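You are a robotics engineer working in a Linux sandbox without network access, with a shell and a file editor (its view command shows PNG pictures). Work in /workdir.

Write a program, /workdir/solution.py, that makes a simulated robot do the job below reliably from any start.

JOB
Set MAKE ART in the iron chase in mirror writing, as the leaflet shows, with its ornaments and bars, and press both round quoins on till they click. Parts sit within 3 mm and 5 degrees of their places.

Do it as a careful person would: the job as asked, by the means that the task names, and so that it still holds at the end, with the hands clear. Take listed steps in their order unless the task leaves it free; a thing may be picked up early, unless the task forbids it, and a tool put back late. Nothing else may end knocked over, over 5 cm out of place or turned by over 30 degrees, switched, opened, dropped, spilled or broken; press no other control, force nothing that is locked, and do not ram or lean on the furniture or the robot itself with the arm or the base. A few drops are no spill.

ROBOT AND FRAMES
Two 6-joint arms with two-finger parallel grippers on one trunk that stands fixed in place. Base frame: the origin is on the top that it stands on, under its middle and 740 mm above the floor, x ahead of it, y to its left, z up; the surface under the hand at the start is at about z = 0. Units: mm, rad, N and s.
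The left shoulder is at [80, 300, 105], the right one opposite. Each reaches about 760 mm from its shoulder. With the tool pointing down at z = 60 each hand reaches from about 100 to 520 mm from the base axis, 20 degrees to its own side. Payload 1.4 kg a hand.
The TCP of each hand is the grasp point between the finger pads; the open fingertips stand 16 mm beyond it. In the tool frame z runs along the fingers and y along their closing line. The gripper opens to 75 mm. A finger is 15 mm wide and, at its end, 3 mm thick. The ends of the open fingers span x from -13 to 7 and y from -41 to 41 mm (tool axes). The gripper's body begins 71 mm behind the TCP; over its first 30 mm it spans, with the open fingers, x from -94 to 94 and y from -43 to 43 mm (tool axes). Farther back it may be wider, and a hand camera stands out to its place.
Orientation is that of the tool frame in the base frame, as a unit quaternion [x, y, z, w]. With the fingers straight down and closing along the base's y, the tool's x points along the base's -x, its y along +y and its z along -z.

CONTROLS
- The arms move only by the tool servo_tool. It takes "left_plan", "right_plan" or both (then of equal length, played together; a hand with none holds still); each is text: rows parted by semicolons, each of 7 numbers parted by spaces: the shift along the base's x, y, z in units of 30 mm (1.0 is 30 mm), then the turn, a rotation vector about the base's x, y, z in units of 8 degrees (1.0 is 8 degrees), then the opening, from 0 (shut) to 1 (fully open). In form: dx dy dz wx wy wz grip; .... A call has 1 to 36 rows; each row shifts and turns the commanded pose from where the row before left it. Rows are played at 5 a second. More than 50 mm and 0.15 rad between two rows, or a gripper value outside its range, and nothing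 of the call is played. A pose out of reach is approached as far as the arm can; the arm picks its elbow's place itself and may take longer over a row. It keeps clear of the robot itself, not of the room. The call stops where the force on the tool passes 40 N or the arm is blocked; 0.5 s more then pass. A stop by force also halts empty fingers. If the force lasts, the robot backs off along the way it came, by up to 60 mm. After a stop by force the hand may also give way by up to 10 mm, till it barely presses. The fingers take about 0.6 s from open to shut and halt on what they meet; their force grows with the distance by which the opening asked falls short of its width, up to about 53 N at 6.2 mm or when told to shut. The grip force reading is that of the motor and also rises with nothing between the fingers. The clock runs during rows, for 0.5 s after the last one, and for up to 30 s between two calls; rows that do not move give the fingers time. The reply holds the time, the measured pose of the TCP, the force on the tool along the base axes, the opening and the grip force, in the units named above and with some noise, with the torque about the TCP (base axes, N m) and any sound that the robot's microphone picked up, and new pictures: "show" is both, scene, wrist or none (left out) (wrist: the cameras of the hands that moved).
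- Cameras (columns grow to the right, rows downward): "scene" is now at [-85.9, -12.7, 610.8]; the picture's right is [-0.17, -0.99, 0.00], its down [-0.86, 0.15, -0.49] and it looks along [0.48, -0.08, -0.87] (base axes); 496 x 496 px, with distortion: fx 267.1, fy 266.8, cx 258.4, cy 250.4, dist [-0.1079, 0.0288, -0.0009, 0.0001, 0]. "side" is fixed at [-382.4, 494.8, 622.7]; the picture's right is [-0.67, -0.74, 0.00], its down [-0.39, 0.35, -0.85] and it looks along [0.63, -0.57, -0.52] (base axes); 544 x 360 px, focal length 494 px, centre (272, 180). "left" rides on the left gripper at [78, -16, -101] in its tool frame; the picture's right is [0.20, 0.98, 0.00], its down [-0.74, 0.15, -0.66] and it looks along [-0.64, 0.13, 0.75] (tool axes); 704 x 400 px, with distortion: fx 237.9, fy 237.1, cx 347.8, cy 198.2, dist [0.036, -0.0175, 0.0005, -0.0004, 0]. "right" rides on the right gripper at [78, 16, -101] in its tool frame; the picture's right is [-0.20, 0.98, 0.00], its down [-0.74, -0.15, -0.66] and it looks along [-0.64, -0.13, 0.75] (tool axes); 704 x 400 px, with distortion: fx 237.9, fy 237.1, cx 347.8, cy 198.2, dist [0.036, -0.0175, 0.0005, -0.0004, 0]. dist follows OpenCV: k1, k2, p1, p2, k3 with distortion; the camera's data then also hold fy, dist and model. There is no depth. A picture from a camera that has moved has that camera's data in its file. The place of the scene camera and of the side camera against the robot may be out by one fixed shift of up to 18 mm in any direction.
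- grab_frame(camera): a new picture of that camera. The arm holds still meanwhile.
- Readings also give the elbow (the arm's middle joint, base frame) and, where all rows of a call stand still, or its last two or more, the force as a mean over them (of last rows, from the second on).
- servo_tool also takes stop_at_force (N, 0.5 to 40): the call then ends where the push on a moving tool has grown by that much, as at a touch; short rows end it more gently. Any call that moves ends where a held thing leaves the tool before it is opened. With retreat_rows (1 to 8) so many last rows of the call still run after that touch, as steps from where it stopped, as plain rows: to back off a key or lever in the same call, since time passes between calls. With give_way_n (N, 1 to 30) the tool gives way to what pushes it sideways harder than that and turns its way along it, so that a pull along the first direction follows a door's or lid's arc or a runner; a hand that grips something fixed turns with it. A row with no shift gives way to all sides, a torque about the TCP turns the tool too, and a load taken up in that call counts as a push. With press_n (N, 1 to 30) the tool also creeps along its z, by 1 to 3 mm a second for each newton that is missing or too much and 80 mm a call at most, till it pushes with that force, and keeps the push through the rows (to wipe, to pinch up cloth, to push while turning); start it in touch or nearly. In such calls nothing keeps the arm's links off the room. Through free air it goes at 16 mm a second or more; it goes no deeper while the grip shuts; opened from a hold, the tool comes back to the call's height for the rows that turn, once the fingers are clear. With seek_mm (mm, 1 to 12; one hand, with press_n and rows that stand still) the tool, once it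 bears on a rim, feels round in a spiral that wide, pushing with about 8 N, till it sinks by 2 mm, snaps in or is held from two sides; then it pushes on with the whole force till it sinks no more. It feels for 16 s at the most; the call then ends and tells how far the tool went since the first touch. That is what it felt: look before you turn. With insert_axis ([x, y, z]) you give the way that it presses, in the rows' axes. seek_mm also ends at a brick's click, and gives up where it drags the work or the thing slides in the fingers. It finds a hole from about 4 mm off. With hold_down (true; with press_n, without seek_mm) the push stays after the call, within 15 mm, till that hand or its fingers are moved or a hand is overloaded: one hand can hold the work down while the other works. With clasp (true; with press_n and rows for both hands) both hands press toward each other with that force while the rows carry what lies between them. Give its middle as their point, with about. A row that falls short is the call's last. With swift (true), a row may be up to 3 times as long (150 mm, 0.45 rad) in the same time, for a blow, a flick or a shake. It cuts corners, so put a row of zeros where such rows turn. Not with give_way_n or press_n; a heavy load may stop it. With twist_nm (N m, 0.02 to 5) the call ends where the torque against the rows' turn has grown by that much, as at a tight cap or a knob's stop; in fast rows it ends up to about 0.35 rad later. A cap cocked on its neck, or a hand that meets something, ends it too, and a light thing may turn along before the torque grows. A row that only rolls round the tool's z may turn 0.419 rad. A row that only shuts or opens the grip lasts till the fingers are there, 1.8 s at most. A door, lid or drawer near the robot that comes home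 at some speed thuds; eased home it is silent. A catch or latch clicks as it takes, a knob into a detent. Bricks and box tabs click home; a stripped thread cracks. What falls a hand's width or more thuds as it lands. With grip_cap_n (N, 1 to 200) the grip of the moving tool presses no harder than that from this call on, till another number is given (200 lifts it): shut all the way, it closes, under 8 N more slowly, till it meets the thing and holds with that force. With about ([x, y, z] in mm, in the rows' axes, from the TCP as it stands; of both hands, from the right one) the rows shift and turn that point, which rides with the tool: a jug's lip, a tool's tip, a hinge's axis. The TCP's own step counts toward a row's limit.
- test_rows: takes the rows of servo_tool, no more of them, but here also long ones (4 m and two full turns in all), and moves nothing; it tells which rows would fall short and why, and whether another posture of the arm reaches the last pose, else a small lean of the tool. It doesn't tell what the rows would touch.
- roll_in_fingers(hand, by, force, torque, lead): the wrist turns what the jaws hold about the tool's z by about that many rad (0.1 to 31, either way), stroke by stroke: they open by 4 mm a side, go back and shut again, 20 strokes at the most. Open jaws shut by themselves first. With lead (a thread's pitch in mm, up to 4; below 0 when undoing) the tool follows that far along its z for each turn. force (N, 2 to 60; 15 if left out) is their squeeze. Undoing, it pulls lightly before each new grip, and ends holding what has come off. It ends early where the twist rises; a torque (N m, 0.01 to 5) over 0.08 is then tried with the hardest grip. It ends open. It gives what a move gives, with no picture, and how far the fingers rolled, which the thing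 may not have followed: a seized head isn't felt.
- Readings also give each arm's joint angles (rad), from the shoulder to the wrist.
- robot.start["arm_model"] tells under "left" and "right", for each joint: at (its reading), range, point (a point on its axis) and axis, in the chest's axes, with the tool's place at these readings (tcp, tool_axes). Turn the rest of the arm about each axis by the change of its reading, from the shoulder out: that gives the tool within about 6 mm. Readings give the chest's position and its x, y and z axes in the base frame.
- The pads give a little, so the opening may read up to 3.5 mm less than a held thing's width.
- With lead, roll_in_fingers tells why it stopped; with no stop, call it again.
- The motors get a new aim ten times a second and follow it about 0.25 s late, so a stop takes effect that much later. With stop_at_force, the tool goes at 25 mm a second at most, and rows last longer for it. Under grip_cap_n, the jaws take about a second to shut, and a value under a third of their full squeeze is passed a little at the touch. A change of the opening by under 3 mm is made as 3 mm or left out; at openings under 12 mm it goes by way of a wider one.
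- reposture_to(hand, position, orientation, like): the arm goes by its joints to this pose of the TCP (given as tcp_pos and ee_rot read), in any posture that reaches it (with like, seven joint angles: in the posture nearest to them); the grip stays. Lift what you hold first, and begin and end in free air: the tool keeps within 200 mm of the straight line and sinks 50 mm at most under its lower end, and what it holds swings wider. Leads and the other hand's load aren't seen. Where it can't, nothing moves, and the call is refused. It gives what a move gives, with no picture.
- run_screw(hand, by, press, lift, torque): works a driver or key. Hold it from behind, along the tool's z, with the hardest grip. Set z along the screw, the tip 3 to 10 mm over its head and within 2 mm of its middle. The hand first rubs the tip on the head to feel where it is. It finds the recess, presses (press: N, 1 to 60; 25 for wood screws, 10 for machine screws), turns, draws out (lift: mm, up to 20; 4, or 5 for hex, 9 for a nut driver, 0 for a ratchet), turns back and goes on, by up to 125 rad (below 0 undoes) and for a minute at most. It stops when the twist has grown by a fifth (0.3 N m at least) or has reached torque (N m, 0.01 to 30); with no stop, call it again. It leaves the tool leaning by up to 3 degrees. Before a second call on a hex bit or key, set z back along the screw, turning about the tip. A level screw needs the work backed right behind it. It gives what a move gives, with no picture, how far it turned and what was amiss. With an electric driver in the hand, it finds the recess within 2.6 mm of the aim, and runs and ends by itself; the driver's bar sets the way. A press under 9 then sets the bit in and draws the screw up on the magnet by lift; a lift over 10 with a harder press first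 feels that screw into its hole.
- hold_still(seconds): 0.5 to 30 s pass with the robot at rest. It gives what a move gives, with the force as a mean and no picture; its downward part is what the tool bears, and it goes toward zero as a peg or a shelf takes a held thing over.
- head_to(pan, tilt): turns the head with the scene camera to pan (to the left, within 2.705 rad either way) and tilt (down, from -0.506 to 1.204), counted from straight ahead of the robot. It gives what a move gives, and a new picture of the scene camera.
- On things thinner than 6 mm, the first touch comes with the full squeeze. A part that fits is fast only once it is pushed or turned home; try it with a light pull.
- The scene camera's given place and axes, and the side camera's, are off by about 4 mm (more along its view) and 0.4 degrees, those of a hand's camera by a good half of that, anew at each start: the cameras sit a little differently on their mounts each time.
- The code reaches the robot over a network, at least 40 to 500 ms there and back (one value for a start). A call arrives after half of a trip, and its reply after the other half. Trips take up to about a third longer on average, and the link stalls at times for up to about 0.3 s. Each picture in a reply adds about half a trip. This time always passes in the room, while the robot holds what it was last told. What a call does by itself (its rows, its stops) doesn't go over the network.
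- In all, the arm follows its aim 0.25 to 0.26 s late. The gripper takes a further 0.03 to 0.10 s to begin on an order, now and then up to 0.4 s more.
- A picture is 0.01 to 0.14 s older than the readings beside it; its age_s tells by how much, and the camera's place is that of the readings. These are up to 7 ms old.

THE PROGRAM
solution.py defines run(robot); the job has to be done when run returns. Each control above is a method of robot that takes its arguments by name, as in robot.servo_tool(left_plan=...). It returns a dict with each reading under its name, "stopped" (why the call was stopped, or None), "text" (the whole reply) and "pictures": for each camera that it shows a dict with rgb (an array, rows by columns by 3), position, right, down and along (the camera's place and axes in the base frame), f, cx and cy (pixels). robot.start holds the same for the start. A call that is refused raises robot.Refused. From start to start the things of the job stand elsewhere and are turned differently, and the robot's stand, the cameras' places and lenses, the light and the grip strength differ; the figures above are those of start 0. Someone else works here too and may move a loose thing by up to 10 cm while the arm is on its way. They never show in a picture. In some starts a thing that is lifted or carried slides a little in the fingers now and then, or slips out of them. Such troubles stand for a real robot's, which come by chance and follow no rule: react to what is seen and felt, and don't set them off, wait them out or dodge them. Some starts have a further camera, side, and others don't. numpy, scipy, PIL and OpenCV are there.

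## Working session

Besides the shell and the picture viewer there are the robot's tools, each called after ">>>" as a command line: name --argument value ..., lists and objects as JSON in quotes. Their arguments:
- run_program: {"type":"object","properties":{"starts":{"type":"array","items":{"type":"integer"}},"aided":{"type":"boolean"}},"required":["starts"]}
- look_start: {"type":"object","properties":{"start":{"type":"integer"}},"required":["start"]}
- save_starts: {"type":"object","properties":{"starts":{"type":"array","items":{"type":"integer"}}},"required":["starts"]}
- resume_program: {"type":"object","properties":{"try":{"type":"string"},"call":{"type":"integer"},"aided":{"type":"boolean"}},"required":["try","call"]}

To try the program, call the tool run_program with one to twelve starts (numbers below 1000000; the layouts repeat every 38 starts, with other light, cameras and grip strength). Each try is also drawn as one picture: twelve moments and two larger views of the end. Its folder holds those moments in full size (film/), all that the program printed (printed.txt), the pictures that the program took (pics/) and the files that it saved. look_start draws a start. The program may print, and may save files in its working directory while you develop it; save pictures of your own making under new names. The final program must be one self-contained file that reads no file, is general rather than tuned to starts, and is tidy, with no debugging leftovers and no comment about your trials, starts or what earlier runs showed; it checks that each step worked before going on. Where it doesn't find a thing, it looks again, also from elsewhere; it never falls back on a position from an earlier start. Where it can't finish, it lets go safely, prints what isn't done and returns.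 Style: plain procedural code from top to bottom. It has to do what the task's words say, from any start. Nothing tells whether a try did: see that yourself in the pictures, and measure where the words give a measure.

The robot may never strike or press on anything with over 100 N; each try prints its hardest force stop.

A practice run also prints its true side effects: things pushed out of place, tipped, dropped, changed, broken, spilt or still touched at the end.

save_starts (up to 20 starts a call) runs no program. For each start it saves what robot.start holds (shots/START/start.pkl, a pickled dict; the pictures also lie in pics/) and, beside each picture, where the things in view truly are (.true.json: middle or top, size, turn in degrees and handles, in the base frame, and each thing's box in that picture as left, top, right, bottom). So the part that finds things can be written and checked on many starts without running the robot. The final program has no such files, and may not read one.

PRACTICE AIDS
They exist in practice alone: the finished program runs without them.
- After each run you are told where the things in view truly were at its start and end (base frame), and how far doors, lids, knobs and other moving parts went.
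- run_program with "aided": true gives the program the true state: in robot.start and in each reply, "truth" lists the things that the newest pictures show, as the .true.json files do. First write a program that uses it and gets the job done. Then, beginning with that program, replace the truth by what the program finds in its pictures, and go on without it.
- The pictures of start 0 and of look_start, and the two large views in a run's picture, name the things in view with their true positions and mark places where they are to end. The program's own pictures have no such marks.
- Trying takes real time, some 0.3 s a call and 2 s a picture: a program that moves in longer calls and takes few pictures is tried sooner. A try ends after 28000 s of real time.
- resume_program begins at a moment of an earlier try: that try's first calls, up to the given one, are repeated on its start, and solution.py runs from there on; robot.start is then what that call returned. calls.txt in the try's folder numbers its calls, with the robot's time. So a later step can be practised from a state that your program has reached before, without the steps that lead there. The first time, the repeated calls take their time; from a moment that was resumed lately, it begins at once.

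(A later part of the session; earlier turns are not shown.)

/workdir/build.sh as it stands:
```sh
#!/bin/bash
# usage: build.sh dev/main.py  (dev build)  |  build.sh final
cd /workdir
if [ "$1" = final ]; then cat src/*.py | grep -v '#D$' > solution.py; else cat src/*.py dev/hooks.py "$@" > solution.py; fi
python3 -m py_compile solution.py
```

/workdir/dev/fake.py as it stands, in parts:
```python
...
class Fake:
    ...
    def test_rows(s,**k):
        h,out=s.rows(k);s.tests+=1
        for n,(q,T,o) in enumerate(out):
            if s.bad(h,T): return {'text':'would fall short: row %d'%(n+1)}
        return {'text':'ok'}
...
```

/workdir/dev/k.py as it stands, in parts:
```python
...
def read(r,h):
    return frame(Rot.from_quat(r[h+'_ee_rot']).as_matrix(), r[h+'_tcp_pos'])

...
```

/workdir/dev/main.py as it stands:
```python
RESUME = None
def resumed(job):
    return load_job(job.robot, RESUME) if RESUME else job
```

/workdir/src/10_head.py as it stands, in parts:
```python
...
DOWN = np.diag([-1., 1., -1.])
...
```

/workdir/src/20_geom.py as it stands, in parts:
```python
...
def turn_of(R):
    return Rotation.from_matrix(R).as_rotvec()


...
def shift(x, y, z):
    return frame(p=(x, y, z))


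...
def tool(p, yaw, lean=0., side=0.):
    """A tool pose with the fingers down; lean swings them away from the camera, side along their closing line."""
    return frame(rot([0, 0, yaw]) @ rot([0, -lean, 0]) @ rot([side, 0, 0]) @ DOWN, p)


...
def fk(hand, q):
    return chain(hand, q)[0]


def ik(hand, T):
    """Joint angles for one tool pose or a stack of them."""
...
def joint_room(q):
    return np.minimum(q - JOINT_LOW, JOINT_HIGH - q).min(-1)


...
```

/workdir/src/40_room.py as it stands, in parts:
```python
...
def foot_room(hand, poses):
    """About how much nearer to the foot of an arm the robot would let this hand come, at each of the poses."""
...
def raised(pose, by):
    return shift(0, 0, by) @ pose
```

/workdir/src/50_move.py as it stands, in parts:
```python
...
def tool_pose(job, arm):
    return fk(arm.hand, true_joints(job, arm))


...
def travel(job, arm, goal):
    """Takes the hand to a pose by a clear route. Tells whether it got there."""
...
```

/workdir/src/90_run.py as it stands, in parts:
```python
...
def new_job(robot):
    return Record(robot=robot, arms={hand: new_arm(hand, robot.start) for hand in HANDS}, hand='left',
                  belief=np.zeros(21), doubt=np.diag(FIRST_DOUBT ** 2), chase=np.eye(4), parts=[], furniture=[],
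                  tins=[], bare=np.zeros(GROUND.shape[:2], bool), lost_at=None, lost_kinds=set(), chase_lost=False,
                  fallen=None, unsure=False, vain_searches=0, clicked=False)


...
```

```bash
cd /workdir; sed -n 68,130p runs/061_start3060/trace.txt | cut -c1-260; grep -c CANNOT runs/061_start3060/trace.txt
```

```text
[1226 1754s] TEXT test_rows ["right hand would fall short: row 8, 9, 11, 13, 14 (row 8: the arm would meet the robot's body; short by 5.0 mm and 0.07 rad; no clear posture reaches the last pose from here)"]
[1227 1754s] TEXT test_rows ["right hand would fall short: row 8, 9, 11, 13, 14 (row 8: the arm would meet the robot's body; short by 5.0 mm and 0.07 rad; no clear posture reaches the last pose from here)"]
[1228 1754s] TEXT test_rows ["right hand would fall short: row 8, 9, 11, 13, 14 (row 8: the arm would meet the robot's body; short by 5.0 mm and 0.07 rad; no clear posture reaches the last pose from here)"]
[1229 1754s] TEXT test_rows ["right hand would fall short: row 8, 9, 11, 13, 14 (row 8: the arm would meet the robot's body; short by 5.0 mm and 0.07 rad; no clear posture reaches the last pose from here)"]
[1230 1754s] TEXT test_rows ["right hand would fall short: row 8, 9, 11, 13, 14 (row 8: the arm would meet the robot's body; short by 5.0 mm and 0.07 rad; no clear posture reaches the last pose from here)"]
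[1231 1754s] TEXT test_rows ["right hand would fall short: row 9, 10, 11, 12, 14, 15 (row 9: the arm would meet the robot's body; short by 5.0 mm and 0.105 rad; no clear posture reaches the last pose from here)"]
[1232 1754s] TEXT test_rows ["right hand would fall short: row 11, 12, 14, 15 (row 11: the arm would meet the robot's body; short by 19.0 mm and 0.0 rad; no clear posture reaches the last pose from here)"]
[1232 1754s]  travel right -0.7 [8, 8, 28, 28] 1
[1232 1754s] CANNOT work at right [ 103.32 -388.52   24.14] [-1.54 -0.12  0.91 -0.47  0.14 -0.4 ]
[1233 1754s] TEXT test_rows ["right hand would fall short: row 7 (row 7: the arm would meet the robot's body; short by 13.0 mm and 0.105 rad; another posture of the arm reaches the last pose)"]
[1233 1754s]  travel right -0.7 [8, -4, 28, 28] 0
[1233 1754s] CANNOT work at right [ 103.83 -389.99   23.28] [-1.37  0.13  0.78 -0.4   0.1  -0.18]
[1234 1754s] TEXT test_rows ["right hand would fall short: row 9, 10, 11, 13, 14 (row 9: the arm would meet the robot's body; short by 9.0 mm and 0.105 rad; no clear posture reaches the last pose from here; it does with the tool turned by [0.192, 0.436, 0.227]
[1235 1754s] TEXT test_rows ["right hand would fall short: row 9, 10, 12, 14, 15 (row 9: the arm would meet the robot's body; short by 7.0 mm and 0.087 rad; no clear posture reaches the last pose from here; it does with the tool turned by [0.192, 0.436, 0.227]
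[1236 1754s] TEXT test_rows ["right hand would fall short: row 9, 10, 12, 14, 15 (row 9: the arm would meet the robot's body; short by 7.0 mm and 0.087 rad; no clear posture reaches the last pose from here; it does with the tool turned by [0.192, 0.436, 0.227]
[1237 1754s] TEXT test_rows ["right hand would fall short: row 9, 10, 12, 14, 15 (row 9: the arm would meet the robot's body; short by 7.0 mm and 0.087 rad; no clear posture reaches the last pose from here; it does with the tool turned by [0.192, 0.436, 0.227]
[1238 1754s] TEXT test_rows ["right hand would fall short: row 9, 10, 12, 14, 15 (row 9: the arm would meet the robot's body; short by 7.0 mm and 0.087 rad; no clear posture reaches the last pose from here; it does with the tool turned by [0.192, 0.436, 0.227]
[1239 1754s] TEXT test_rows ["right hand would fall short: row 9, 10, 12, 14, 15 (row 9: the arm would meet the robot's body; short by 9.0 mm and 0.105 rad; no clear posture reaches the last pose from here; it does with the tool turned by [0.192, 0.436, 0.227]
[1240 1754s] TEXT test_rows ["right hand would fall short: row 9, 10, 11, 12, 13, 15, 16 (row 9: the arm would meet the robot's body; short by 4.0 mm and 0.087 rad; no clear posture reaches the last pose from here; it does with the tool turned by [0.192, 0.436
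[1241 1754s] TEXT test_rows ["right hand would fall short: row 11, 12, 13, 15, 16 (row 11: the arm would meet the robot's body; short by 5.0 mm and 0.0 rad; no clear posture reaches the last pose from here; it does with the tool turned by [0.192, 0.436, 0.227]
[1242 1754s] TEXT test_rows ["right hand would fall short: row 13, 14, 15, 17, 18 (row 13: the arm would meet the robot's body; short by 4.0 mm and 0.0 rad; no clear posture reaches the last pose from here; it does with the tool turned by [0.192, 0.436, 0.227]
[1243 1754s] TEXT test_rows ["right hand would fall short: row 9, 10, 11, 12, 13, 15, 16 (row 9: the arm would meet the robot's body; short by 4.0 mm and 0.087 rad; no clear posture reaches the last pose from here; it does with the tool turned by [0.192, 0.436
[1244 1754s] TEXT test_rows ["right hand would fall short: row 11, 12, 13, 15, 16 (row 11: the arm would meet the robot's body; short by 5.0 mm and 0.0 rad; no clear posture reaches the last pose from here; it does with the tool turned by [0.192, 0.436, 0.227]
[1245 1754s] TEXT test_rows ["right hand would fall short: row 13, 14, 15, 17, 18 (row 13: the arm would meet the robot's body; short by 4.0 mm and 0.0 rad; no clear posture reaches the last pose from here; it does with the tool turned by [0.192, 0.436, 0.227]
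[1246 1754s] TEXT test_rows ["right hand would fall short: row 9, 10, 11, 12, 13, 15, 16 (row 9: the arm would meet the robot's body; short by 4.0 mm and 0.087 rad; no clear posture reaches the last pose from here; it does with the tool turned by [0.192, 0.436
[1247 1754s] TEXT test_rows ["right hand would fall short: row 11, 12, 13, 15, 16 (row 11: the arm would meet the robot's body; short by 5.0 mm and 0.0 rad; no clear posture reaches the last pose from here; it does with the tool turned by [0.192, 0.436, 0.227]
[1248 1754s] TEXT test_rows ["right hand would fall short: row 13, 14, 15, 17, 18 (row 13: the arm would meet the robot's body; short by 4.0 mm and 0.0 rad; no clear posture reaches the last pose from here; it does with the tool turned by [0.192, 0.436, 0.227]
[1249 1754s] TEXT test_rows ["right hand would fall short: row 9, 10, 11, 12, 13, 15, 16 (row 9: the arm would meet the robot's body; short by 4.0 mm and 0.087 rad; no clear posture reaches the last pose from here; it does with the tool turned by [0.192, 0.436
[1250 1754s] TEXT test_rows ["right hand would fall short: row 11, 12, 13, 15, 16 (row 11: the arm would meet the robot's body; short by 5.0 mm and 0.0 rad; no clear posture reaches the last pose from here; it does with the tool turned by [0.192, 0.436, 0.227]
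[1251 1754s] TEXT test_rows ["right hand would fall short: row 13, 14, 15, 17, 18 (row 13: the arm would meet the robot's body; short by 4.0 mm and 0.0 rad; no clear posture reaches the last pose from here; it does with the tool turned by [0.192, 0.436, 0.227]
[1252 1754s] TEXT test_rows ["right hand would fall short: row 9, 10, 11, 12, 13, 15, 16 (row 9: the arm would meet the robot's body; short by 4.0 mm and 0.087 rad; no clear posture reaches the last pose from here; it does with the tool turned by [0.192, 0.436
[1253 1754s] TEXT test_rows ["right hand would fall short: row 11, 12, 13, 15, 16 (row 11: the arm would meet the robot's body; short by 5.0 mm and 0.0 rad; no clear posture reaches the last pose from here; it does with the tool turned by [0.192, 0.436, 0.227]
[1254 1754s] TEXT test_rows ["right hand would fall short: row 13, 14, 15, 17, 18 (row 13: the arm would meet the robot's body; short by 5.0 mm and 0.0 rad; no clear posture reaches the last pose from here; it does with the tool turned by [0.192, 0.436, 0.227]
[1255 1754s] TEXT test_rows ["right hand would fall short: row 10, 11, 12, 14, 15 (row 10: the arm would meet the robot's body; short by 8.0 mm and 0.087 rad; no clear posture reaches the last pose from here; it does with the tool turned by [0.192, 0.436, 0.22
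[1256 1754s] TEXT test_rows ["right hand would fall short: row 10, 11, 12, 14, 15 (row 10: the arm would meet the robot's body; short by 8.0 mm and 0.087 rad; no clear posture reaches the last pose from here; it does with the tool turned by [0.192, 0.436, 0.22
[1257 1754s] TEXT test_rows ["right hand would fall short: row 10, 11, 12, 14, 15 (row 10: the arm would meet the robot's body; short by 8.0 mm and 0.087 rad; no clear posture reaches the last pose from here; it does with the tool turned by [0.192, 0.436, 0.22
[1258 1754s] TEXT test_rows ["right hand would fall short: row 10, 11, 12, 14, 15 (row 10: the arm would meet the robot's body; short by 8.0 mm and 0.087 rad; no clear posture reaches the last pose from here; it does with the tool turned by [0.192, 0.436, 0.22
[1259 1754s] TEXT test_rows ["right hand would fall short: row 10, 11, 12, 14, 15 (row 10: the arm would meet the robot's body; short by 8.0 mm and 0.087 rad; no clear posture reaches the last pose from here; it does with the tool turned by [0.192, 0.436, 0.22
[1260 1754s] TEXT test_rows ["right hand would fall short: row 20, 21, 23 (row 20: the arm would meet the robot's body; short by 20.0 mm and 0.087 rad; no clear posture reaches the last pose from here; it does with the tool turned by [0.192, 0.436, 0.227] rad 
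[1260 1754s]  travel right -0.7 [8, -4, 28, 28] 2
[1260 1754s] CANNOT work at right [ 102.8  -389.79   23.28] [-1.59  0.08  0.84 -0.42  0.18 -0.33]
[1261 1754s] TEXT test_rows ["right hand would fall short: row 8, 9, 10, 12, 13 (row 8: the arm would meet the robot's body; short by 4.0 mm and 0.052 rad; no clear posture reaches the last pose from here)"]
[1262 1754s] TEXT test_rows ["right hand would fall short: row 9, 11, 13, 14 (row 9: the arm would meet the robot's body; short by 8.0 mm and 0.105 rad; no clear posture reaches the last pose from here)"]
[1263 1754s] TEXT test_rows ["right hand would fall short: row 9, 11, 13, 14 (row 9: the arm would meet the robot's body; short by 8.0 mm and 0.105 rad; no clear posture reaches the last pose from here)"]
[1264 1754s] TEXT test_rows ["right hand would fall short: row 9, 11, 13, 14 (row 9: the arm would meet the robot's body; short by 8.0 mm and 0.105 rad; no clear posture reaches the last pose from here)"]
[1265 1754s] TEXT test_rows ["right hand would fall short: row 9, 11, 13, 14 (row 9: the arm would meet the robot's body; short by 8.0 mm and 0.105 rad; no clear posture reaches the last pose from here)"]
[1266 1754s] TEXT test_rows ["right hand would fall short: row 9, 11, 13, 14 (row 9: the arm would meet the robot's body; short by 8.0 mm and 0.105 rad; no clear posture reaches the last pose from here)"]
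[1267 1754s] TEXT test_rows ["right hand would fall short: row 10, 11, 12, 14, 15 (row 10: the arm would meet the robot's body; short by 5.0 mm and 0.105 rad; no clear posture reaches the last pose from here)"]
[1268 1754s] TEXT test_rows ["right hand would fall short: row 11, 12, 14, 15 (row 11: the arm would meet the robot's body; short by 15.0 mm and 0.0 rad; no clear posture reaches the last pose from here)"]
[1268 1754s]  travel right -0.7 [8, 8, 28, 28] 1
[1268 1754s] CANNOT work at right [ 103.86 -387.21   24.52] [-1.47 -0.33  0.98 -0.5   0.08 -0.49]
[1269 1754s] TEXT test_rows ["right hand would fall short: row 9, 10, 11, 12, 14, 15 (row 9: the arm would meet the robot's body; short by 4.0 mm and 0.052 rad; no clear posture reaches the last pose from here; it does with the tool turned by [0.227, 0.07, 0.1
[1270 1754s] TEXT test_rows ["right hand would fall short: row 10, 11, 13, 15, 16 (row 10: the arm would meet the robot's body; short by 8.0 mm and 0.105 rad; no clear posture reaches the last pose from here; it does with the tool turned by [0.227, 0.07, 0.105
[1271 1754s] TEXT test_rows ["right hand would fall short: row 10, 11, 13, 15, 16 (row 10: the arm would meet the robot's body; short by 8.0 mm and 0.105 rad; no clear posture reaches the last pose from here; it does with the tool turned by [0.227, 0.07, 0.105
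[1272 1754s] TEXT test_rows ["right hand would fall short: row 10, 11, 13, 15, 16 (row 10: the arm would meet the robot's body; short by 8.0 mm and 0.105 rad; no clear posture reaches the last pose from here; it does with the tool turned by [0.227, 0.07, 0.105
[1273 1754s] TEXT test_rows ["right hand would fall short: row 10, 11, 13, 15, 16 (row 10: the arm would meet the robot's body; short by 8.0 mm and 0.105 rad; no clear posture reaches the last pose from here; it does with the tool turned by [0.227, 0.07, 0.105
[1274 1754s] TEXT test_rows ["right hand would fall short: row 10, 11, 12, 13, 14, 16, 17 (row 10: the arm would meet the robot's body; short by 5.0 mm and 0.105 rad; no clear posture reaches the last pose from here; it does with the tool turned by [0.227, 0.0
[1275 1754s] TEXT test_rows ["right hand would fall short: row 12, 13, 14, 16, 17 (row 12: the arm would meet the robot's body; short by 6.0 mm and 0.0 rad; no clear posture reaches the last pose from here; it does with the tool turned by [0.227, 0.07, 0.105] 
[1276 1754s] TEXT test_rows ["right hand would fall short: row 14, 15, 16, 18, 19 (row 14: the arm would meet the robot's body; short by 5.0 mm and 0.0 rad; no clear posture reaches the last pose from here; it does with the tool turned by [0.227, 0.07, 0.105] 
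[1277 1754s] TEXT test_rows ["right hand would fall short: row 10, 11, 12, 13, 14, 16, 17 (row 10: the arm would meet the robot's body; short by 5.0 mm and 0.105 rad; no clear posture reaches the last pose from here; it does with the tool turned by [0.227, 0.0
[1278 1754s] TEXT test_rows ["right hand would fall short: row 12, 13, 14, 16, 17 (row 12: the arm would meet the robot's body; short by 6.0 mm and 0.0 rad; no clear posture reaches the last pose from here; it does with the tool turned by [0.227, 0.07, 0.105] 
[1279 1754s] TEXT test_rows ["right hand would fall short: row 14, 15, 16, 18, 19 (row 14: the arm would meet the robot's body; short by 5.0 mm and 0.0 rad; no clear posture reaches the last pose from here; it does with the tool turned by [0.227, 0.07, 0.105] 
[1280 1754s] TEXT test_rows ["right hand would fall short: row 10, 11, 12, 13, 14, 16, 17 (row 10: the arm would meet the robot's body; short by 5.0 mm and 0.105 rad; no clear posture reaches the last pose from here; it does with the tool turned by [0.227, 0.0
750
```

```bash
cd /workdir && grep -c test_rows runs/061_start3060/trace.txt; grep "CANNOT\|SETBACK" runs/061_start3060/trace.txt | head -70 | cut -c1-150; grep "CANNOT\|SETBACK\|PLAN" runs/060_start3060/trace.txt | head -5 | cut -c1-150; grep -n "CANNOT\|PLAN quoin" runs/034_start20/trace.txt | cut -c1-160 | tail -20
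```

```text
1521
[1232 1754s] CANNOT work at right [ 103.32 -388.52   24.14] [-1.54 -0.12  0.91 -0.47  0.14 -0.4 ]
[1233 1754s] CANNOT work at right [ 103.83 -389.99   23.28] [-1.37  0.13  0.78 -0.4   0.1  -0.18]
[1260 1754s] CANNOT work at right [ 102.8  -389.79   23.28] [-1.59  0.08  0.84 -0.42  0.18 -0.33]
[1268 1754s] CANNOT work at right [ 103.86 -387.21   24.52] [-1.47 -0.33  0.98 -0.5   0.08 -0.49]
[1292 1754s] CANNOT work at right [ 102.4  -390.75   23.79] [-1.62  0.23  0.78 -0.37  0.21 -0.28]
[1299 1754s] CANNOT work at right [ 103.83 -391.04   23.79] [-1.38  0.28  0.71 -0.34  0.12 -0.15]
[1327 1754s] CANNOT work at right [ 101.18 -389.94   23.79] [-1.86  0.14  0.88 -0.42  0.3  -0.4 ]
[1335 1754s] CANNOT work at right [ 103.32 -388.52   24.14] [-1.54 -0.12  0.91 -0.47  0.14 -0.4 ]
[1336 1754s] CANNOT work at right [ 104.4  -385.91   24.42] [-1.36 -0.53  1.04 -0.51 -0.   -0.61]
[1337 1754s] CANNOT work at right [ 103.83 -389.99   23.28] [-1.37  0.13  0.78 -0.4   0.1  -0.18]
[1346 1754s] CANNOT work at right [ 101.92 -389.2    23.28] [-1.82 -0.02  0.93 -0.45  0.26 -0.48]
[1354 1754s] CANNOT work at right [ 103.86 -387.21   24.52] [-1.47 -0.33  0.98 -0.5   0.08 -0.49]
[1362 1754s] CANNOT work at right [ 102.89 -388.23   24.14] [-1.74 -0.22  0.98 -0.48  0.2  -0.59]
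[1386 1754s] CANNOT work at right [ 102.4  -390.75   23.79] [-1.62  0.23  0.78 -0.37  0.21 -0.28]
[1393 1754s] CANNOT work at right [ 103.83 -391.04   23.79] [-1.38  0.28  0.71 -0.34  0.12 -0.15]
[1420 1754s] CANNOT work at right [ 102.8  -389.79   23.28] [-1.59  0.08  0.84 -0.42  0.18 -0.33]
[1421 1754s] CANNOT work at right [ 104.4  -385.91   24.42] [-1.36 -0.53  1.04 -0.51 -0.   -0.61]
[1449 1754s] CANNOT work at right [ 101.18 -389.94   23.79] [-1.86  0.14  0.88 -0.42  0.3  -0.4 ]
[1457 1754s] CANNOT work at right [ 103.32 -388.52   24.14] [-1.54 -0.12  0.91 -0.47  0.14 -0.4 ]
[1465 1754s] CANNOT work at right [ 102.89 -388.23   24.14] [-1.74 -0.22  0.98 -0.48  0.2  -0.59]
[1466 1754s] CANNOT work at right [ 103.83 -389.99   23.28] [-1.37  0.13  0.78 -0.4   0.1  -0.18]
[1474 1754s] CANNOT work at right [ 103.86 -387.21   24.52] [-1.47 -0.33  0.98 -0.5   0.08 -0.49]
[1483 1754s] CANNOT work at right [ 101.92 -389.2    23.28] [-1.82 -0.02  0.93 -0.45  0.26 -0.48]
[1490 1754s] CANNOT work at right [ 103.83 -391.04   23.79] [-1.38  0.28  0.71 -0.34  0.12 -0.15]
[1491 1754s] CANNOT work at right [ 104.4  -385.91   24.42] [-1.36 -0.53  1.04 -0.51 -0.   -0.61]
[1515 1754s] CANNOT work at right [ 102.4  -390.75   23.79] [-1.62  0.23  0.78 -0.37  0.21 -0.28]
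[1543 1754s] CANNOT work at right [ 101.18 -389.94   23.79] [-1.86  0.14  0.88 -0.42  0.3  -0.4 ]
[1551 1754s] CANNOT work at right [ 103.86 -387.21   24.52] [-1.47 -0.33  0.98 -0.5   0.08 -0.49]
[1559 1754s] CANNOT work at right [ 102.89 -388.23   24.14] [-1.74 -0.22  0.98 -0.48  0.2  -0.59]
[1586 1754s] CANNOT work at right [ 102.8  -389.79   23.28] [-1.59  0.08  0.84 -0.42  0.18 -0.33]
[1586 1754s] SETBACK found no way to take the quoin
[1623 1900s] CANNOT work at right [ 103.59 -387.04   24.25] [-1.31 -0.5   1.03 -0.53 -0.   -0.47]
[1624 1900s] CANNOT work at right [ 103.73 -391.16   23.11] [-1.27  0.15  0.76 -0.39  0.06 -0.11]
[1625 1900s] CANNOT work at right [ 103.28 -388.41   24.36] [-1.4  -0.29  0.96 -0.5   0.07 -0.39]
[1626 1900s] CANNOT work at right [ 103.91 -392.19   23.62] [-1.28  0.3   0.69 -0.33  0.07 -0.09]
[1627 1900s] CANNOT work at right [ 103.59 -387.04   24.25] [-1.31 -0.5   1.03 -0.53 -0.   -0.47]
[1628 1900s] CANNOT work at right [ 101.11 -391.57   23.62] [-1.75  0.19  0.82 -0.4   0.26 -0.35]
[1629 1900s] CANNOT work at right [ 100.1  -390.51   23.62] [-2.    0.09  0.94 -0.45  0.34 -0.47]
[1630 1900s] CANNOT work at right [ 103.28 -388.41   24.36] [-1.4  -0.29  0.96 -0.5   0.07 -0.39]
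[1631 1900s] CANNOT work at right [ 103.73 -391.16   23.11] [-1.27  0.15  0.76 -0.39  0.06 -0.11]
[1632 1900s] CANNOT work at right [ 103.31 -388.43   24.36] [-1.56 -0.37  1.   -0.5   0.1  -0.62]
[1633 1900s] CANNOT work at right [ 100.98 -389.95   23.11] [-1.95 -0.08  0.98 -0.47  0.3  -0.56]
[1634 1900s] CANNOT work at right [ 102.45 -392.16   23.62] [-1.51  0.26  0.74 -0.35  0.17 -0.22]
[1635 1900s] CANNOT work at right [ 102.5  -389.59   23.97] [-1.65 -0.17  0.95 -0.48  0.17 -0.5 ]
[1636 1900s] CANNOT work at right [ 103.91 -392.19   23.62] [-1.28  0.3   0.69 -0.33  0.07 -0.09]
[1637 1900s] CANNOT work at right [ 102.68 -391.14   23.11] [-1.49  0.11  0.8  -0.41  0.15 -0.26]
[1638 1900s] CANNOT work at right [ 103.59 -387.04   24.25] [-1.31 -0.5   1.03 -0.53 -0.   -0.47]
[1639 1900s] CANNOT work at right [ 101.71 -390.71   23.11] [-1.72  0.04  0.88 -0.44  0.23 -0.41]
[1640 1900s] CANNOT work at right [ 100.1  -390.51   23.62] [-2.    0.09  0.94 -0.45  0.34 -0.47]
[1641 1900s] CANNOT work at right [ 103.28 -388.41   24.36] [-1.4  -0.29  0.96 -0.5   0.07 -0.39]
[1642 1900s] CANNOT work at right [ 103.31 -388.43   24.36] [-1.56 -0.37  1.   -0.5   0.1  -0.62]
[1643 1900s] CANNOT work at right [ 101.11 -391.57   23.62] [-1.75  0.19  0.82 -0.4   0.26 -0.35]
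[1644 1900s] CANNOT work at right [ 103.73 -391.16   23.11] [-1.27  0.15  0.76 -0.39  0.06 -0.11]
[1645 1900s] CANNOT work at right [ 100.98 -389.95   23.11] [-1.95 -0.08  0.98 -0.47  0.3  -0.56]
[1646 1900s] CANNOT work at right [ 103.91 -392.19   23.62] [-1.28  0.3   0.69 -0.33  0.07 -0.09]
[1647 1900s] CANNOT work at right [ 102.5  -389.59   23.97] [-1.65 -0.17  0.95 -0.48  0.17 -0.5 ]
[1648 1900s] CANNOT work at right [ 102.45 -392.16   23.62] [-1.51  0.26  0.74 -0.35  0.17 -0.22]
[1649 1900s] CANNOT work at right [ 103.59 -387.04   24.25] [-1.31 -0.5   1.03 -0.53 -0.   -0.47]
[1650 1900s] CANNOT work at right [ 100.1  -390.51   23.62] [-2.    0.09  0.94 -0.45  0.34 -0.47]
[1651 1900s] CANNOT work at right [ 102.68 -391.14   23.11] [-1.49  0.11  0.8  -0.41  0.15 -0.26]
[1652 1900s] CANNOT work at right [ 103.31 -388.43   24.36] [-1.56 -0.37  1.   -0.5   0.1  -0.62]
[1652 1900s] SETBACK found no way to take the quoin
[1690 2052s] CANNOT work at right [ 103.86 -387.31   24.36] [-1.37 -0.53  1.04 -0.52 -0.   -0.61]
[1691 2052s] CANNOT work at right [ 102.73 -389.9    24.08] [-1.55 -0.12  0.91 -0.47  0.14 -0.41]
[1692 2052s] CANNOT work at right [ 102.31 -389.61   24.08] [-1.75 -0.22  0.98 -0.48  0.2  -0.6 ]
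[1693 2052s] CANNOT work at right [ 100.56 -391.28   23.73] [-1.87  0.14  0.88 -0.42  0.3  -0.41]
[1694 2052s] CANNOT work at right [ 101.76 -392.12   23.73] [-1.63  0.23  0.78 -0.37  0.21 -0.28]
[1695 2052s] CANNOT work at right [ 103.19 -392.43   23.73] [-1.4   0.28  0.71 -0.34  0.12 -0.15]
[1696 2052s] CANNOT work at right [ 103.86 -387.31   24.36] [-1.37 -0.53  1.04 -0.52 -0.   -0.61]
[1697 2052s] CANNOT work at right [ 102.73 -389.9    24.08] [-1.55 -0.12  0.91 -0.47  0.14 -0.41]
[1234 1763s] PLAN quoin right 8.8 26 32 27.53 [130.  80.]
[1249 1785s] SETBACK the fingers did not close on the quoin
[1258 1796s] SETBACK found no way to take the quoin
[1294 1845s] SETBACK found no way to take the quoin
[1335 1907s] SETBACK found no way to take the quoin
244:[136 239s] PLAN quoin [ 104.38 -387.52] right 9.77 26 32 17.25
```

```bash
cd /workdir && grep -n "^\[1233 \|^\[1466 \|^\[1490 \|^\[1491 \|^\[164[0-9] " runs/061_start3060/trace.txt | grep TEXT | cut -c1-220; cat > dev/x12.py <<'E'
RESUME = '/workdir/runs/059_start3060/state_1178.pkl'
def run(robot):
    job = resumed(new_job(robot)); job.robot = robot; arm = job.arms['right']
    rng = np.random.default_rng(1); out = []; t0 = time.time()
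    home = fk('right', arm.aim)
    def rows(poses, grip):
        poses = [home] + poses
        return '; '.join(' '.join('%.5f' % v for v in np.r_[(b[:3, 3] - a[:3, 3]) / 30, np.degrees(turn_of(b[:3, :3] @ a[:3, :3].T)) / 8, grip]) for a, b in zip(poses, poses[1:]))
    for call in range(70):
        if time.time() - t0 > 420: break
        yaw0 = np.radians(rng.uniform(215, 285)); lean0 = np.radians(rng.uniform(-35, 0)); poses = []
        while len(poses) < 34:
            T = tool((rng.uniform(92, 135), rng.uniform(-410, -365), rng.uniform(16, 36)), yaw0 + rng.uniform(-.2, .2), lean0 + rng.uniform(-.15, .15), rng.uniform(-.32, .32))
            if joint_room(ik('right', T)) > .05 and foot_room('right', T[None])[0] > 4: poses.append(T)
            elif rng.random() < .01: yaw0 = np.radians(rng.uniform(235, 275)); lean0 = np.radians(rng.uniform(-35, -15))
        grip = (.45, .45, .0, 1.)[call % 4]
        try: text = robot.test_rows(right_plan=rows(poses + [raised(poses[-1], 40), home], grip))['text']
        except robot.Refused as e: print('refused', e); continue
        short = re.search(r'fall short: row ([\d, ]+)', text)
        bad = [int(k) - 1 for k in re.findall(r'\d+', short[1])] if short else []
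        out.append((np.array(poses), grip, bad, text))
        if call < 3: print(text)
    pickle.dump(out, open('probe.pkl', 'wb')); print(len(out), time.time() - t0)
E
./build.sh dev/main.py dev/x12.py
```

```text
77:[1233 1754s] TEXT test_rows ["right hand would fall short: row 7 (row 7: the arm would meet the robot's body; short by 13.0 mm and 0.105 rad; another posture of the arm reaches the last pose)"]
348:[1466 1754s] TEXT test_rows ["right hand would fall short: row 7 (row 7: the arm would meet the robot's body; short by 13.0 mm and 0.105 rad; another posture of the arm reaches the last pose)"]
378:[1490 1754s] TEXT test_rows ["right hand would fall short: row 10, 11 (row 10: the arm would meet the robot's body; short by 19.0 mm and 0.0 rad; another posture of the arm reaches the last pose)"]
381:[1491 1754s] TEXT test_rows ["right hand would fall short: row 9, 10 (row 9: the arm would meet the robot's body; short by 8.0 mm and 0.105 rad; no clear posture reaches the last pose from here)"]
1124:[1640 1900s] TEXT test_rows ["right hand would fall short: row 24, 25, 26, 27, 28, 29, 30 (row 24: the arm would meet the robot's body; short by 38.0 mm and 0.175 rad; no clear posture reaches the last pose from her
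1127:[1641 1900s] TEXT test_rows ["right hand would fall short: row 18, 19, 20, 21, 22, 23, 24 (row 18: the arm would meet the robot's body; short by 23.0 mm and 0.087 rad; no clear posture reaches the last pose from her
1130:[1642 1900s] TEXT test_rows ["right hand would fall short: row 20, 21, 22, 23, 24, 25, 26 (row 20: the arm would meet the robot's body; short by 23.0 mm and 0.087 rad; no clear posture reaches the last pose from her
1133:[1643 1900s] TEXT test_rows ["right hand would fall short: row 23, 24, 25, 26, 27, 28, 29 (row 23: the arm would meet the robot's body; short by 38.0 mm and 0.175 rad; no clear posture reaches the last pose from her
1136:[1644 1900s] TEXT test_rows ["right hand would fall short: row 19, 20, 21, 22, 23, 24, 25 (row 19: the arm would meet the robot's body; short by 20.0 mm and 0.087 rad; another posture of the arm reaches the last pos
1139:[1645 1900s] TEXT test_rows ["right hand would fall short: row 23, 24, 25, 26, 27, 28, 29 (row 23: the arm would meet the robot's body; short by 35.0 mm and 0.157 rad; no clear posture reaches the last pose from her
1142:[1646 1900s] TEXT test_rows ["right hand would fall short: row 20, 21, 22, 23, 24, 25, 26 (row 20: the arm would meet the robot's body; short by 22.0 mm and 0.105 rad; another posture of the arm reaches the last pos
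1145:[1647 1900s] TEXT test_rows ["right hand would fall short: row 21, 22, 23, 24, 25, 26, 27 (row 21: the arm would meet the robot's body; short by 28.0 mm and 0.122 rad; no clear posture reaches the last pose from her
1148:[1648 1900s] TEXT test_rows ["right hand would fall short: row 21, 22, 23, 24, 25, 26, 27 (row 21: the arm would meet the robot's body; short by 30.0 mm and 0.14 rad; no clear posture reaches the last pose from here
1151:[1649 1900s] TEXT test_rows ["right hand would fall short: row 24, 25 (row 24: the arm would meet the robot's body; short by 17.0 mm and 0.0 rad; no clear posture reaches the last pose from here)"]
```

>>> resume_program --try "059_start3060" --call 1178 --aided true

```text
start 3060: the program ran to its end; ended at 1681 s after 70 calls; force stops 0; side effects: none; picture: runs/062_start3060/film.png
truly, at the start (base frame, mm): iron chase middle [220.0, -63.0, 8.0], turned -133.0 degrees; letter m block middle [440.0, 357.0, 12.0], turned -72.0 degrees; letter a block middle [481.0, 116.0, 12.0], turned -179.0 degrees; letter k block middle [231.0, 214.0, 12.0], turned 62.0 degrees; letter e block middle [111.0, 77.0, 12.0], turned 45.0 degrees; diamond ornament block middle [471.0, 243.0, 12.0], turned -173.0 degrees; letter a block middle [620.0, 66.0, 12.0], turned -98.0 degrees; letter r block middle [380.0, 21.0, 12.0], turned 4.0 degrees; letter t block middle [314.0, 276.0, 12.0], turned -14.0 degrees; tree ornament block middle [372.0, 159.0, 12.0], turned 172.0 degrees; long spacing bar middle [214.0, -247.0, 7.0], turned 42.0 degrees; long spacing bar middle [-59.0, -205.0, 7.0], turned -160.0 degrees; side bar middle [313.0, -147.0, 7.0], turned 48.0 degrees; round quoin middle [122.0, -381.0,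 10.0], turned 131.0 degrees; round quoin middle [77.0, -144.0, 10.0], turned 8.0 degrees; leaflet middle [432.0, -239.0, 133.0], turned -138.0 degrees
truly, at the end (base frame, mm): iron chase middle [220.0, -63.0, 8.0], turned -133.0 degrees; letter m block middle [208.0, -146.0, 17.0], turned -133.0 degrees; letter a block middle [234.0, -119.0, 17.0], turned -133.0 degrees; letter k block middle [257.0, -95.0, 17.0], turned -133.0 degrees; letter e block middle [277.0, -72.0, 17.0], turned -133.0 degrees; diamond ornament block middle [160.0, -115.0, 17.0], turned -133.0 degrees; letter a block middle [178.0, -96.0, 17.0], turned -133.0 degrees; letter r block middle [201.0, -71.0, 17.0], turned -133.0 degrees; letter t block middle [222.0, -49.0, 17.0], turned -133.0 degrees; tree ornament block middle [239.0, -31.0, 17.0], turned -133.0 degrees; long spacing bar middle [180.0, -52.0, 12.0], turned 46.0 degrees; long spacing bar middle [221.0, -92.0, 12.0], turned -133.0 degrees; side bar middle [268.0, -33.0, 12.0], turned -44.0 degrees; round quoin middle [122.0, -381.0, 10.0], turned 131.0 degrees; round quoin middle [281.0, -17.0, 15.0], turned -10.0 degrees; leaflet middle [432.0, -239.0, 133.0], turned -138.0 degrees
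right hand would fall short: row 1, 2, 3, 4, 5, 6, 7, 8, 9, 10, 11, 12, 13, 14, 15, 16, 17, 18, 19, 20, 21, 22, 23, 24, 25, 26, 27, 28, 29, 30, 31, 32, 33, 34, 35, 36 (row 1: the arm would meet the robot's body; short by 151.0 mm and 0.995 rad; another posture of the arm reaches the last pose)
right hand would fall short: row 1, 2, 3, 4, 5, 6, 7, 8, 9, 10, 11, 12, 13, 14, 15, 16, 17, 18, 19, 20, 21, 22, 23, 24, 25, 26, 27, 28, 29, 30, 31, 32, 33, 34, 35, 36 (row 1: the arm would meet the robot's body; short by 173.0 mm and 1.222 rad; another posture of the arm reaches the last pose)
right hand would fall short: row 1, 2, 3, 4, 5, 6, 7, 8, 9, 10, 11, 12, 13, 14, 15, 16, 17, 18, 19, 20, 21, 22, 23, 24, 25, 26, 27, 28, 29, 30, 31, 32, 33, 34, 35, 36 (row 1: the arm would meet the robot's body; short by 162.0 mm and 1.03 rad; another posture of the arm reaches the last pose)
70 239.17630982398987
```

```bash
cd /workdir && cat > dev/x12.py <<'E'
RESUME = '/workdir/runs/059_start3060/state_1178.pkl'
def run(robot):
    job = resumed(new_job(robot)); job.robot = robot; arm = job.arms['right']
    rng = np.random.default_rng(1); out = []; t0 = time.time()
    print(travel(job, arm, tool((130, -405, 85), np.radians(255), -.35)))
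    home = fk('right', arm.aim); print(home[:3, 3], tool_pose(job, arm)[:3, 3])
    def rows(poses, grip):
        poses = [home] + poses
        return '; '.join(' '.join('%.5f' % v for v in np.r_[(b[:3, 3] - a[:3, 3]) / 30, np.degrees(turn_of(b[:3, :3] @ a[:3, :3].T)) / 8, grip]) for a, b in zip(poses, poses[1:]))
    for call in range(120):
        if time.time() - t0 > 420: break
        yaw0 = np.radians(rng.uniform(230, 275)); lean0 = np.radians(rng.uniform(-35, -5)); poses = []
        while len(poses) < 17:
            T = tool((rng.uniform(92, 135), rng.uniform(-410, -365), rng.uniform(16, 36)), yaw0 + rng.uniform(-.15, .15), lean0 + rng.uniform(-.1, .1), rng.uniform(-.3, .3))
            if joint_room(ik('right', T)) > .05 and foot_room('right', T[None])[0] > 4: poses.append(T)
            elif rng.random() < .01: yaw0 = np.radians(rng.uniform(235, 275)); lean0 = np.radians(rng.uniform(-35, -15))
        grip = (.45, .45, .0, 1.)[call % 4]
        path = [U for T in poses for U in (T, shift(15, -15, 35) @ T)] + [home]
        try: text = robot.test_rows(right_plan=rows(path, grip))['text']
        except robot.Refused as e: print('refused', e); continue
        short = re.search(r'fall short: row ([\d, ]+)', text)
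        bad = [int(k) - 1 for k in re.findall(r'\d+', short[1])] if short else []
        out.append((np.array(poses), grip, bad, text))
        if call < 4: print(text)
        if call == 3 and all(len(o[2]) > 30 for o in out): break
    pickle.dump(out, open('probe.pkl', 'wb')); print(len(out), time.time() - t0)
E
./build.sh dev/main.py dev/x12.py
```

```text
(no output)
```

>>> resume_program --try "059_start3060" --call 1178 --aided true

```text
start 3060: the program ran to its end; ended at 1698 s after 125 calls; force stops 0; side effects: none; picture: runs/063_start3060/film.png
truly, at the start (base frame, mm): iron chase middle [220.0, -63.0, 8.0], turned -133.0 degrees; letter m block middle [440.0, 357.0, 12.0], turned -72.0 degrees; letter a block middle [481.0, 116.0, 12.0], turned -179.0 degrees; letter k block middle [231.0, 214.0, 12.0], turned 62.0 degrees; letter e block middle [111.0, 77.0, 12.0], turned 45.0 degrees; diamond ornament block middle [471.0, 243.0, 12.0], turned -173.0 degrees; letter a block middle [620.0, 66.0, 12.0], turned -98.0 degrees; letter r block middle [380.0, 21.0, 12.0], turned 4.0 degrees; letter t block middle [314.0, 276.0, 12.0], turned -14.0 degrees; tree ornament block middle [372.0, 159.0, 12.0], turned 172.0 degrees; long spacing bar middle [214.0, -247.0, 7.0], turned 42.0 degrees; long spacing bar middle [-59.0, -205.0, 7.0], turned -160.0 degrees; side bar middle [313.0, -147.0, 7.0], turned 48.0 degrees; round quoin middle [122.0, -381.0, 10.0], turned 131.0 degrees; round quoin middle [77.0, -144.0, 10.0], turned 8.0 degrees; leaflet middle [432.0, -239.0, 133.0], turned -138.0 degrees
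truly, at the end (base frame, mm): iron chase middle [220.0, -63.0, 8.0], turned -133.0 degrees; letter m block middle [208.0, -146.0, 17.0], turned -133.0 degrees; letter a block middle [234.0, -119.0, 17.0], turned -133.0 degrees; letter k block middle [257.0, -95.0, 17.0], turned -133.0 degrees; letter e block middle [277.0, -72.0, 17.0], turned -133.0 degrees; diamond ornament block middle [160.0, -115.0, 17.0], turned -133.0 degrees; letter a block middle [178.0, -96.0, 17.0], turned -133.0 degrees; letter r block middle [201.0, -71.0, 17.0], turned -133.0 degrees; letter t block middle [222.0, -49.0, 17.0], turned -133.0 degrees; tree ornament block middle [239.0, -31.0, 17.0], turned -133.0 degrees; long spacing bar middle [180.0, -52.0, 12.0], turned 46.0 degrees; long spacing bar middle [221.0, -92.0, 12.0], turned -133.0 degrees; side bar middle [268.0, -33.0, 12.0], turned -44.0 degrees; round quoin middle [122.0, -381.0, 10.0], turned 131.0 degrees; round quoin middle [281.0, -17.0, 15.0], turned -10.0 degrees; leaflet middle [432.0, -239.0, 133.0], turned -138.0 degrees
True
[ 138.71 -419.26   81.22] [ 129.08 -404.26   86.13]
right hand would fall short: row 1, 3, 5, 6, 7, 9, 11, 13, 15, 21, 22, 23, 25, 26, 27, 29 (row 1: the arm would meet the robot's body; short by 15.0 mm and 0.052 rad; another posture of the arm reaches the last pose)
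right hand would fall short: row 1, 2, 3, 4, 5, 11, 13, 15, 17, 19, 21, 23, 25, 27, 29 (row 1: the arm would meet the robot's body; short by 42.0 mm and 0.157 rad; another posture of the arm reaches the last pose)
right hand would fall short: row 1, 3, 4, 5, 9, 11, 13, 14, 15, 17, 19, 23, 25, 27, 29, 31, 33 (row 1: the arm would meet the robot's body; short by 10.0 mm and 0.035 rad; another posture of the arm reaches the last pose)
right hand would fall short: row 1, 3, 4, 5, 9, 13, 15, 17, 19, 21, 23, 25, 31, 33 (row 1: the arm would meet the robot's body; short by 20.0 mm and 0.07 rad; another posture of the arm reaches the last pose)
120 93.54670596122742
```

```bash
cd /workdir && cat > dev/q54.py <<'E'
exec(open('/workdir/dev/lib.py').read())
from scipy.optimize import minimize, least_squares
D=pickle.load(open('/workdir/runs/063_start3060/probe.pkl','rb'))
P=[];Y=[];G=[]
for poses,grip,bad,text in D:
    for k,T in enumerate(poses):
        if 2*k-1 in bad: continue
        P.append(T);Y.append(2*k in bad);G.append(grip)
P=np.array(P);Y=np.array(Y);G=np.array(G)
print(len(P),Y.mean(),[ (g,Y[G==g].mean().round(2)) for g in np.unique(G)])
fr=foot_room('right',P)
for lo in range(4,40,4): m=(fr>=lo)&(fr<lo+4); print(lo,m.sum(),Y[m].mean().round(2) if m.any() else None)
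R=P[:,:3,:3]@DOWN
yaw=np.degrees(np.arctan2(R[:,1,0],R[:,0,0]))%360; lean=np.degrees(np.arcsin(R[:,2,0])); side=np.degrees(np.arctan2(R[:,2,1],R[:,2,2]))
X=np.c_[P[:,:3,3],yaw,lean,side]
for j,n in enumerate('x y z yaw lean side'.split()):
    e=np.percentile(X[:,j],np.linspace(0,100,7)); print(n,[(int(a),Y[(X[:,j]>=a)&(X[:,j]<=b)].mean().round(2).item()) for a,b in zip(e,e[1:])])
pickle.dump((P,Y,G,X),open('/tmp/probe.pkl','wb'))
# one tool point against a box
def model(p):
    pt=P[:,:3,:3]@p[:3]+P[:,:3,3]
    b=np.c_[pt[:,0]-p[3],p[4]-pt[:,1],pt[:,2]-p[5]]
    return np.linalg.norm(np.maximum(b,0),axis=1)+np.minimum(b.max(1),0)-p[6]
best=None
rng=np.random.default_rng(0)
for t in range(20):
    p0=np.r_[rng.normal(0,15,3),96,-400,2,30]+rng.normal(0,5,7)
    r=minimize(lambda p:np.logaddexp(0,model(p)*np.where(Y,1,-1)/1.).mean(),p0,method='Powell')
    if best is None or r.fun<best.fun: best=r
print(best.x,best.fun,((model(best.x)<0)!=Y).mean())
E
python3 dev/q54.py
```

```text
1853 0.7425796006475985 [(np.float64(0.0), np.float64(0.77)), (np.float64(0.45), np.float64(0.73)), (np.float64(1.0), np.float64(0.73))]
4 337 0.96
8 304 0.88
12 285 0.83
16 253 0.77
20 204 0.7
24 166 0.57
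28 109 0.57
32 92 0.45
36 54 0.22
x [(92, 1.0), (101, 0.99), (109, 0.92), (116, 0.72), (122, 0.54), (129, 0.28)]
y [(-409, 0.63), (-405, 0.65), (-401, 0.73), (-396, 0.81), (-391, 0.79), (-384, 0.85)]
z [(16, 0.77), (19, 0.75), (22, 0.76), (26, 0.72), (29, 0.72), (32, 0.73)]
yaw [(223, 0.8), (237, 0.76), (245, 0.78), (253, 0.76), (260, 0.71), (267, 0.65)]
lean [(-40, 0.81), (-29, 0.78), (-23, 0.76), (-18, 0.75), (-15, 0.68), (-10, 0.67)]
side [(-17, 0.69), (-13, 0.65), (-9, 0.67), (-4, 0.77), (0, 0.8), (6, 0.87)]
[  -5.51    2.65  -32.33   64.28 -371.07   38.23   75.22] 0.1074227596721251 0.04263356718834323
```

```bash
cd /workdir && cat > dev/q55.py <<'E'
exec(open('/workdir/dev/lib.py').read())
from scipy.optimize import minimize
P,Y,G,X=pickle.load(open('/tmp/probe.pkl','rb'))
S=np.where(Y,1,-1)
def fit(model,p0,noise,n=6):
    best=None; rng=np.random.default_rng(0)
    for t in range(n):
        r=minimize(lambda p:np.logaddexp(0,model(p)*S/1.).mean(),np.array(p0,float)+rng.normal(0,1,len(p0))*noise,method='BFGS')
        if best is None or r.fun<best.fun: best=r
    print(best.x,round(best.fun,3),((model(best.x)<0)!=Y).mean().round(3)); return best.x
def pt(p): return P[:,:3,:3]@np.array(p)+P[:,:3,3]
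def d(p,c): return np.linalg.norm(pt(p)-c,axis=1)
fit(lambda p:d(p[:3],p[3:6])-p[6],[-5,0,-30,60,-365,0,90],5)
fit(lambda p:np.min([d((-20,22,-54),p[:3])-p[3],d((-20,-22,-54),p[:3])-p[3],d((-2,0,6),p[:3])-p[4]],0),[60,-365,0,100,70],5)
fit(lambda p:np.min([d((p[5],p[6],p[7]),p[:3])-p[3],d((p[5],-p[6],p[7]),p[:3])-p[3],d((p[8],0,p[9]),p[:3])-p[4]],0),[60,-365,0,100,70,-20,22,-54,-2,6],5)
def dz(p,c):
    v=pt(p)-c; v[:,2]=np.maximum(v[:,2],0); return np.linalg.norm(v,axis=1)
fit(lambda p:np.min([dz((-20,22,-54),p[:3])-p[3],dz((-20,-22,-54),p[:3])-p[3],dz((-2,0,6),p[:3])-p[4]],0),[60,-365,30,100,70],5)
fit(lambda p:np.min([dz((p[5],p[6],p[7]),p[:3])-p[3],dz((p[5],-p[6],p[7]),p[:3])-p[3],dz((p[8],0,p[9]),p[:3])-p[4]],0),[60,-365,30,100,70,-20,22,-54,-2,6],5)
E
python3 dev/q55.py
```

```text
[  -5.51    2.64  -32.33   64.25 -371.05   38.21   75.25] 0.107 0.043
[  27.15 -349.43   21.11  111.79  102.78] 0.184 0.064
[  62.55 -369.28   39.03   61.97   65.39   -2.51  -14.61  -34.5    -4.02   -2.94] 0.073 0.03
[  26.22 -348.65   20.62  113.06  103.89] 0.185 0.065
[  63.62 -369.81   39.66   60.57   64.9    -2.5    14.83  -34.76   -4.47   -7.82] 0.074 0.03
```

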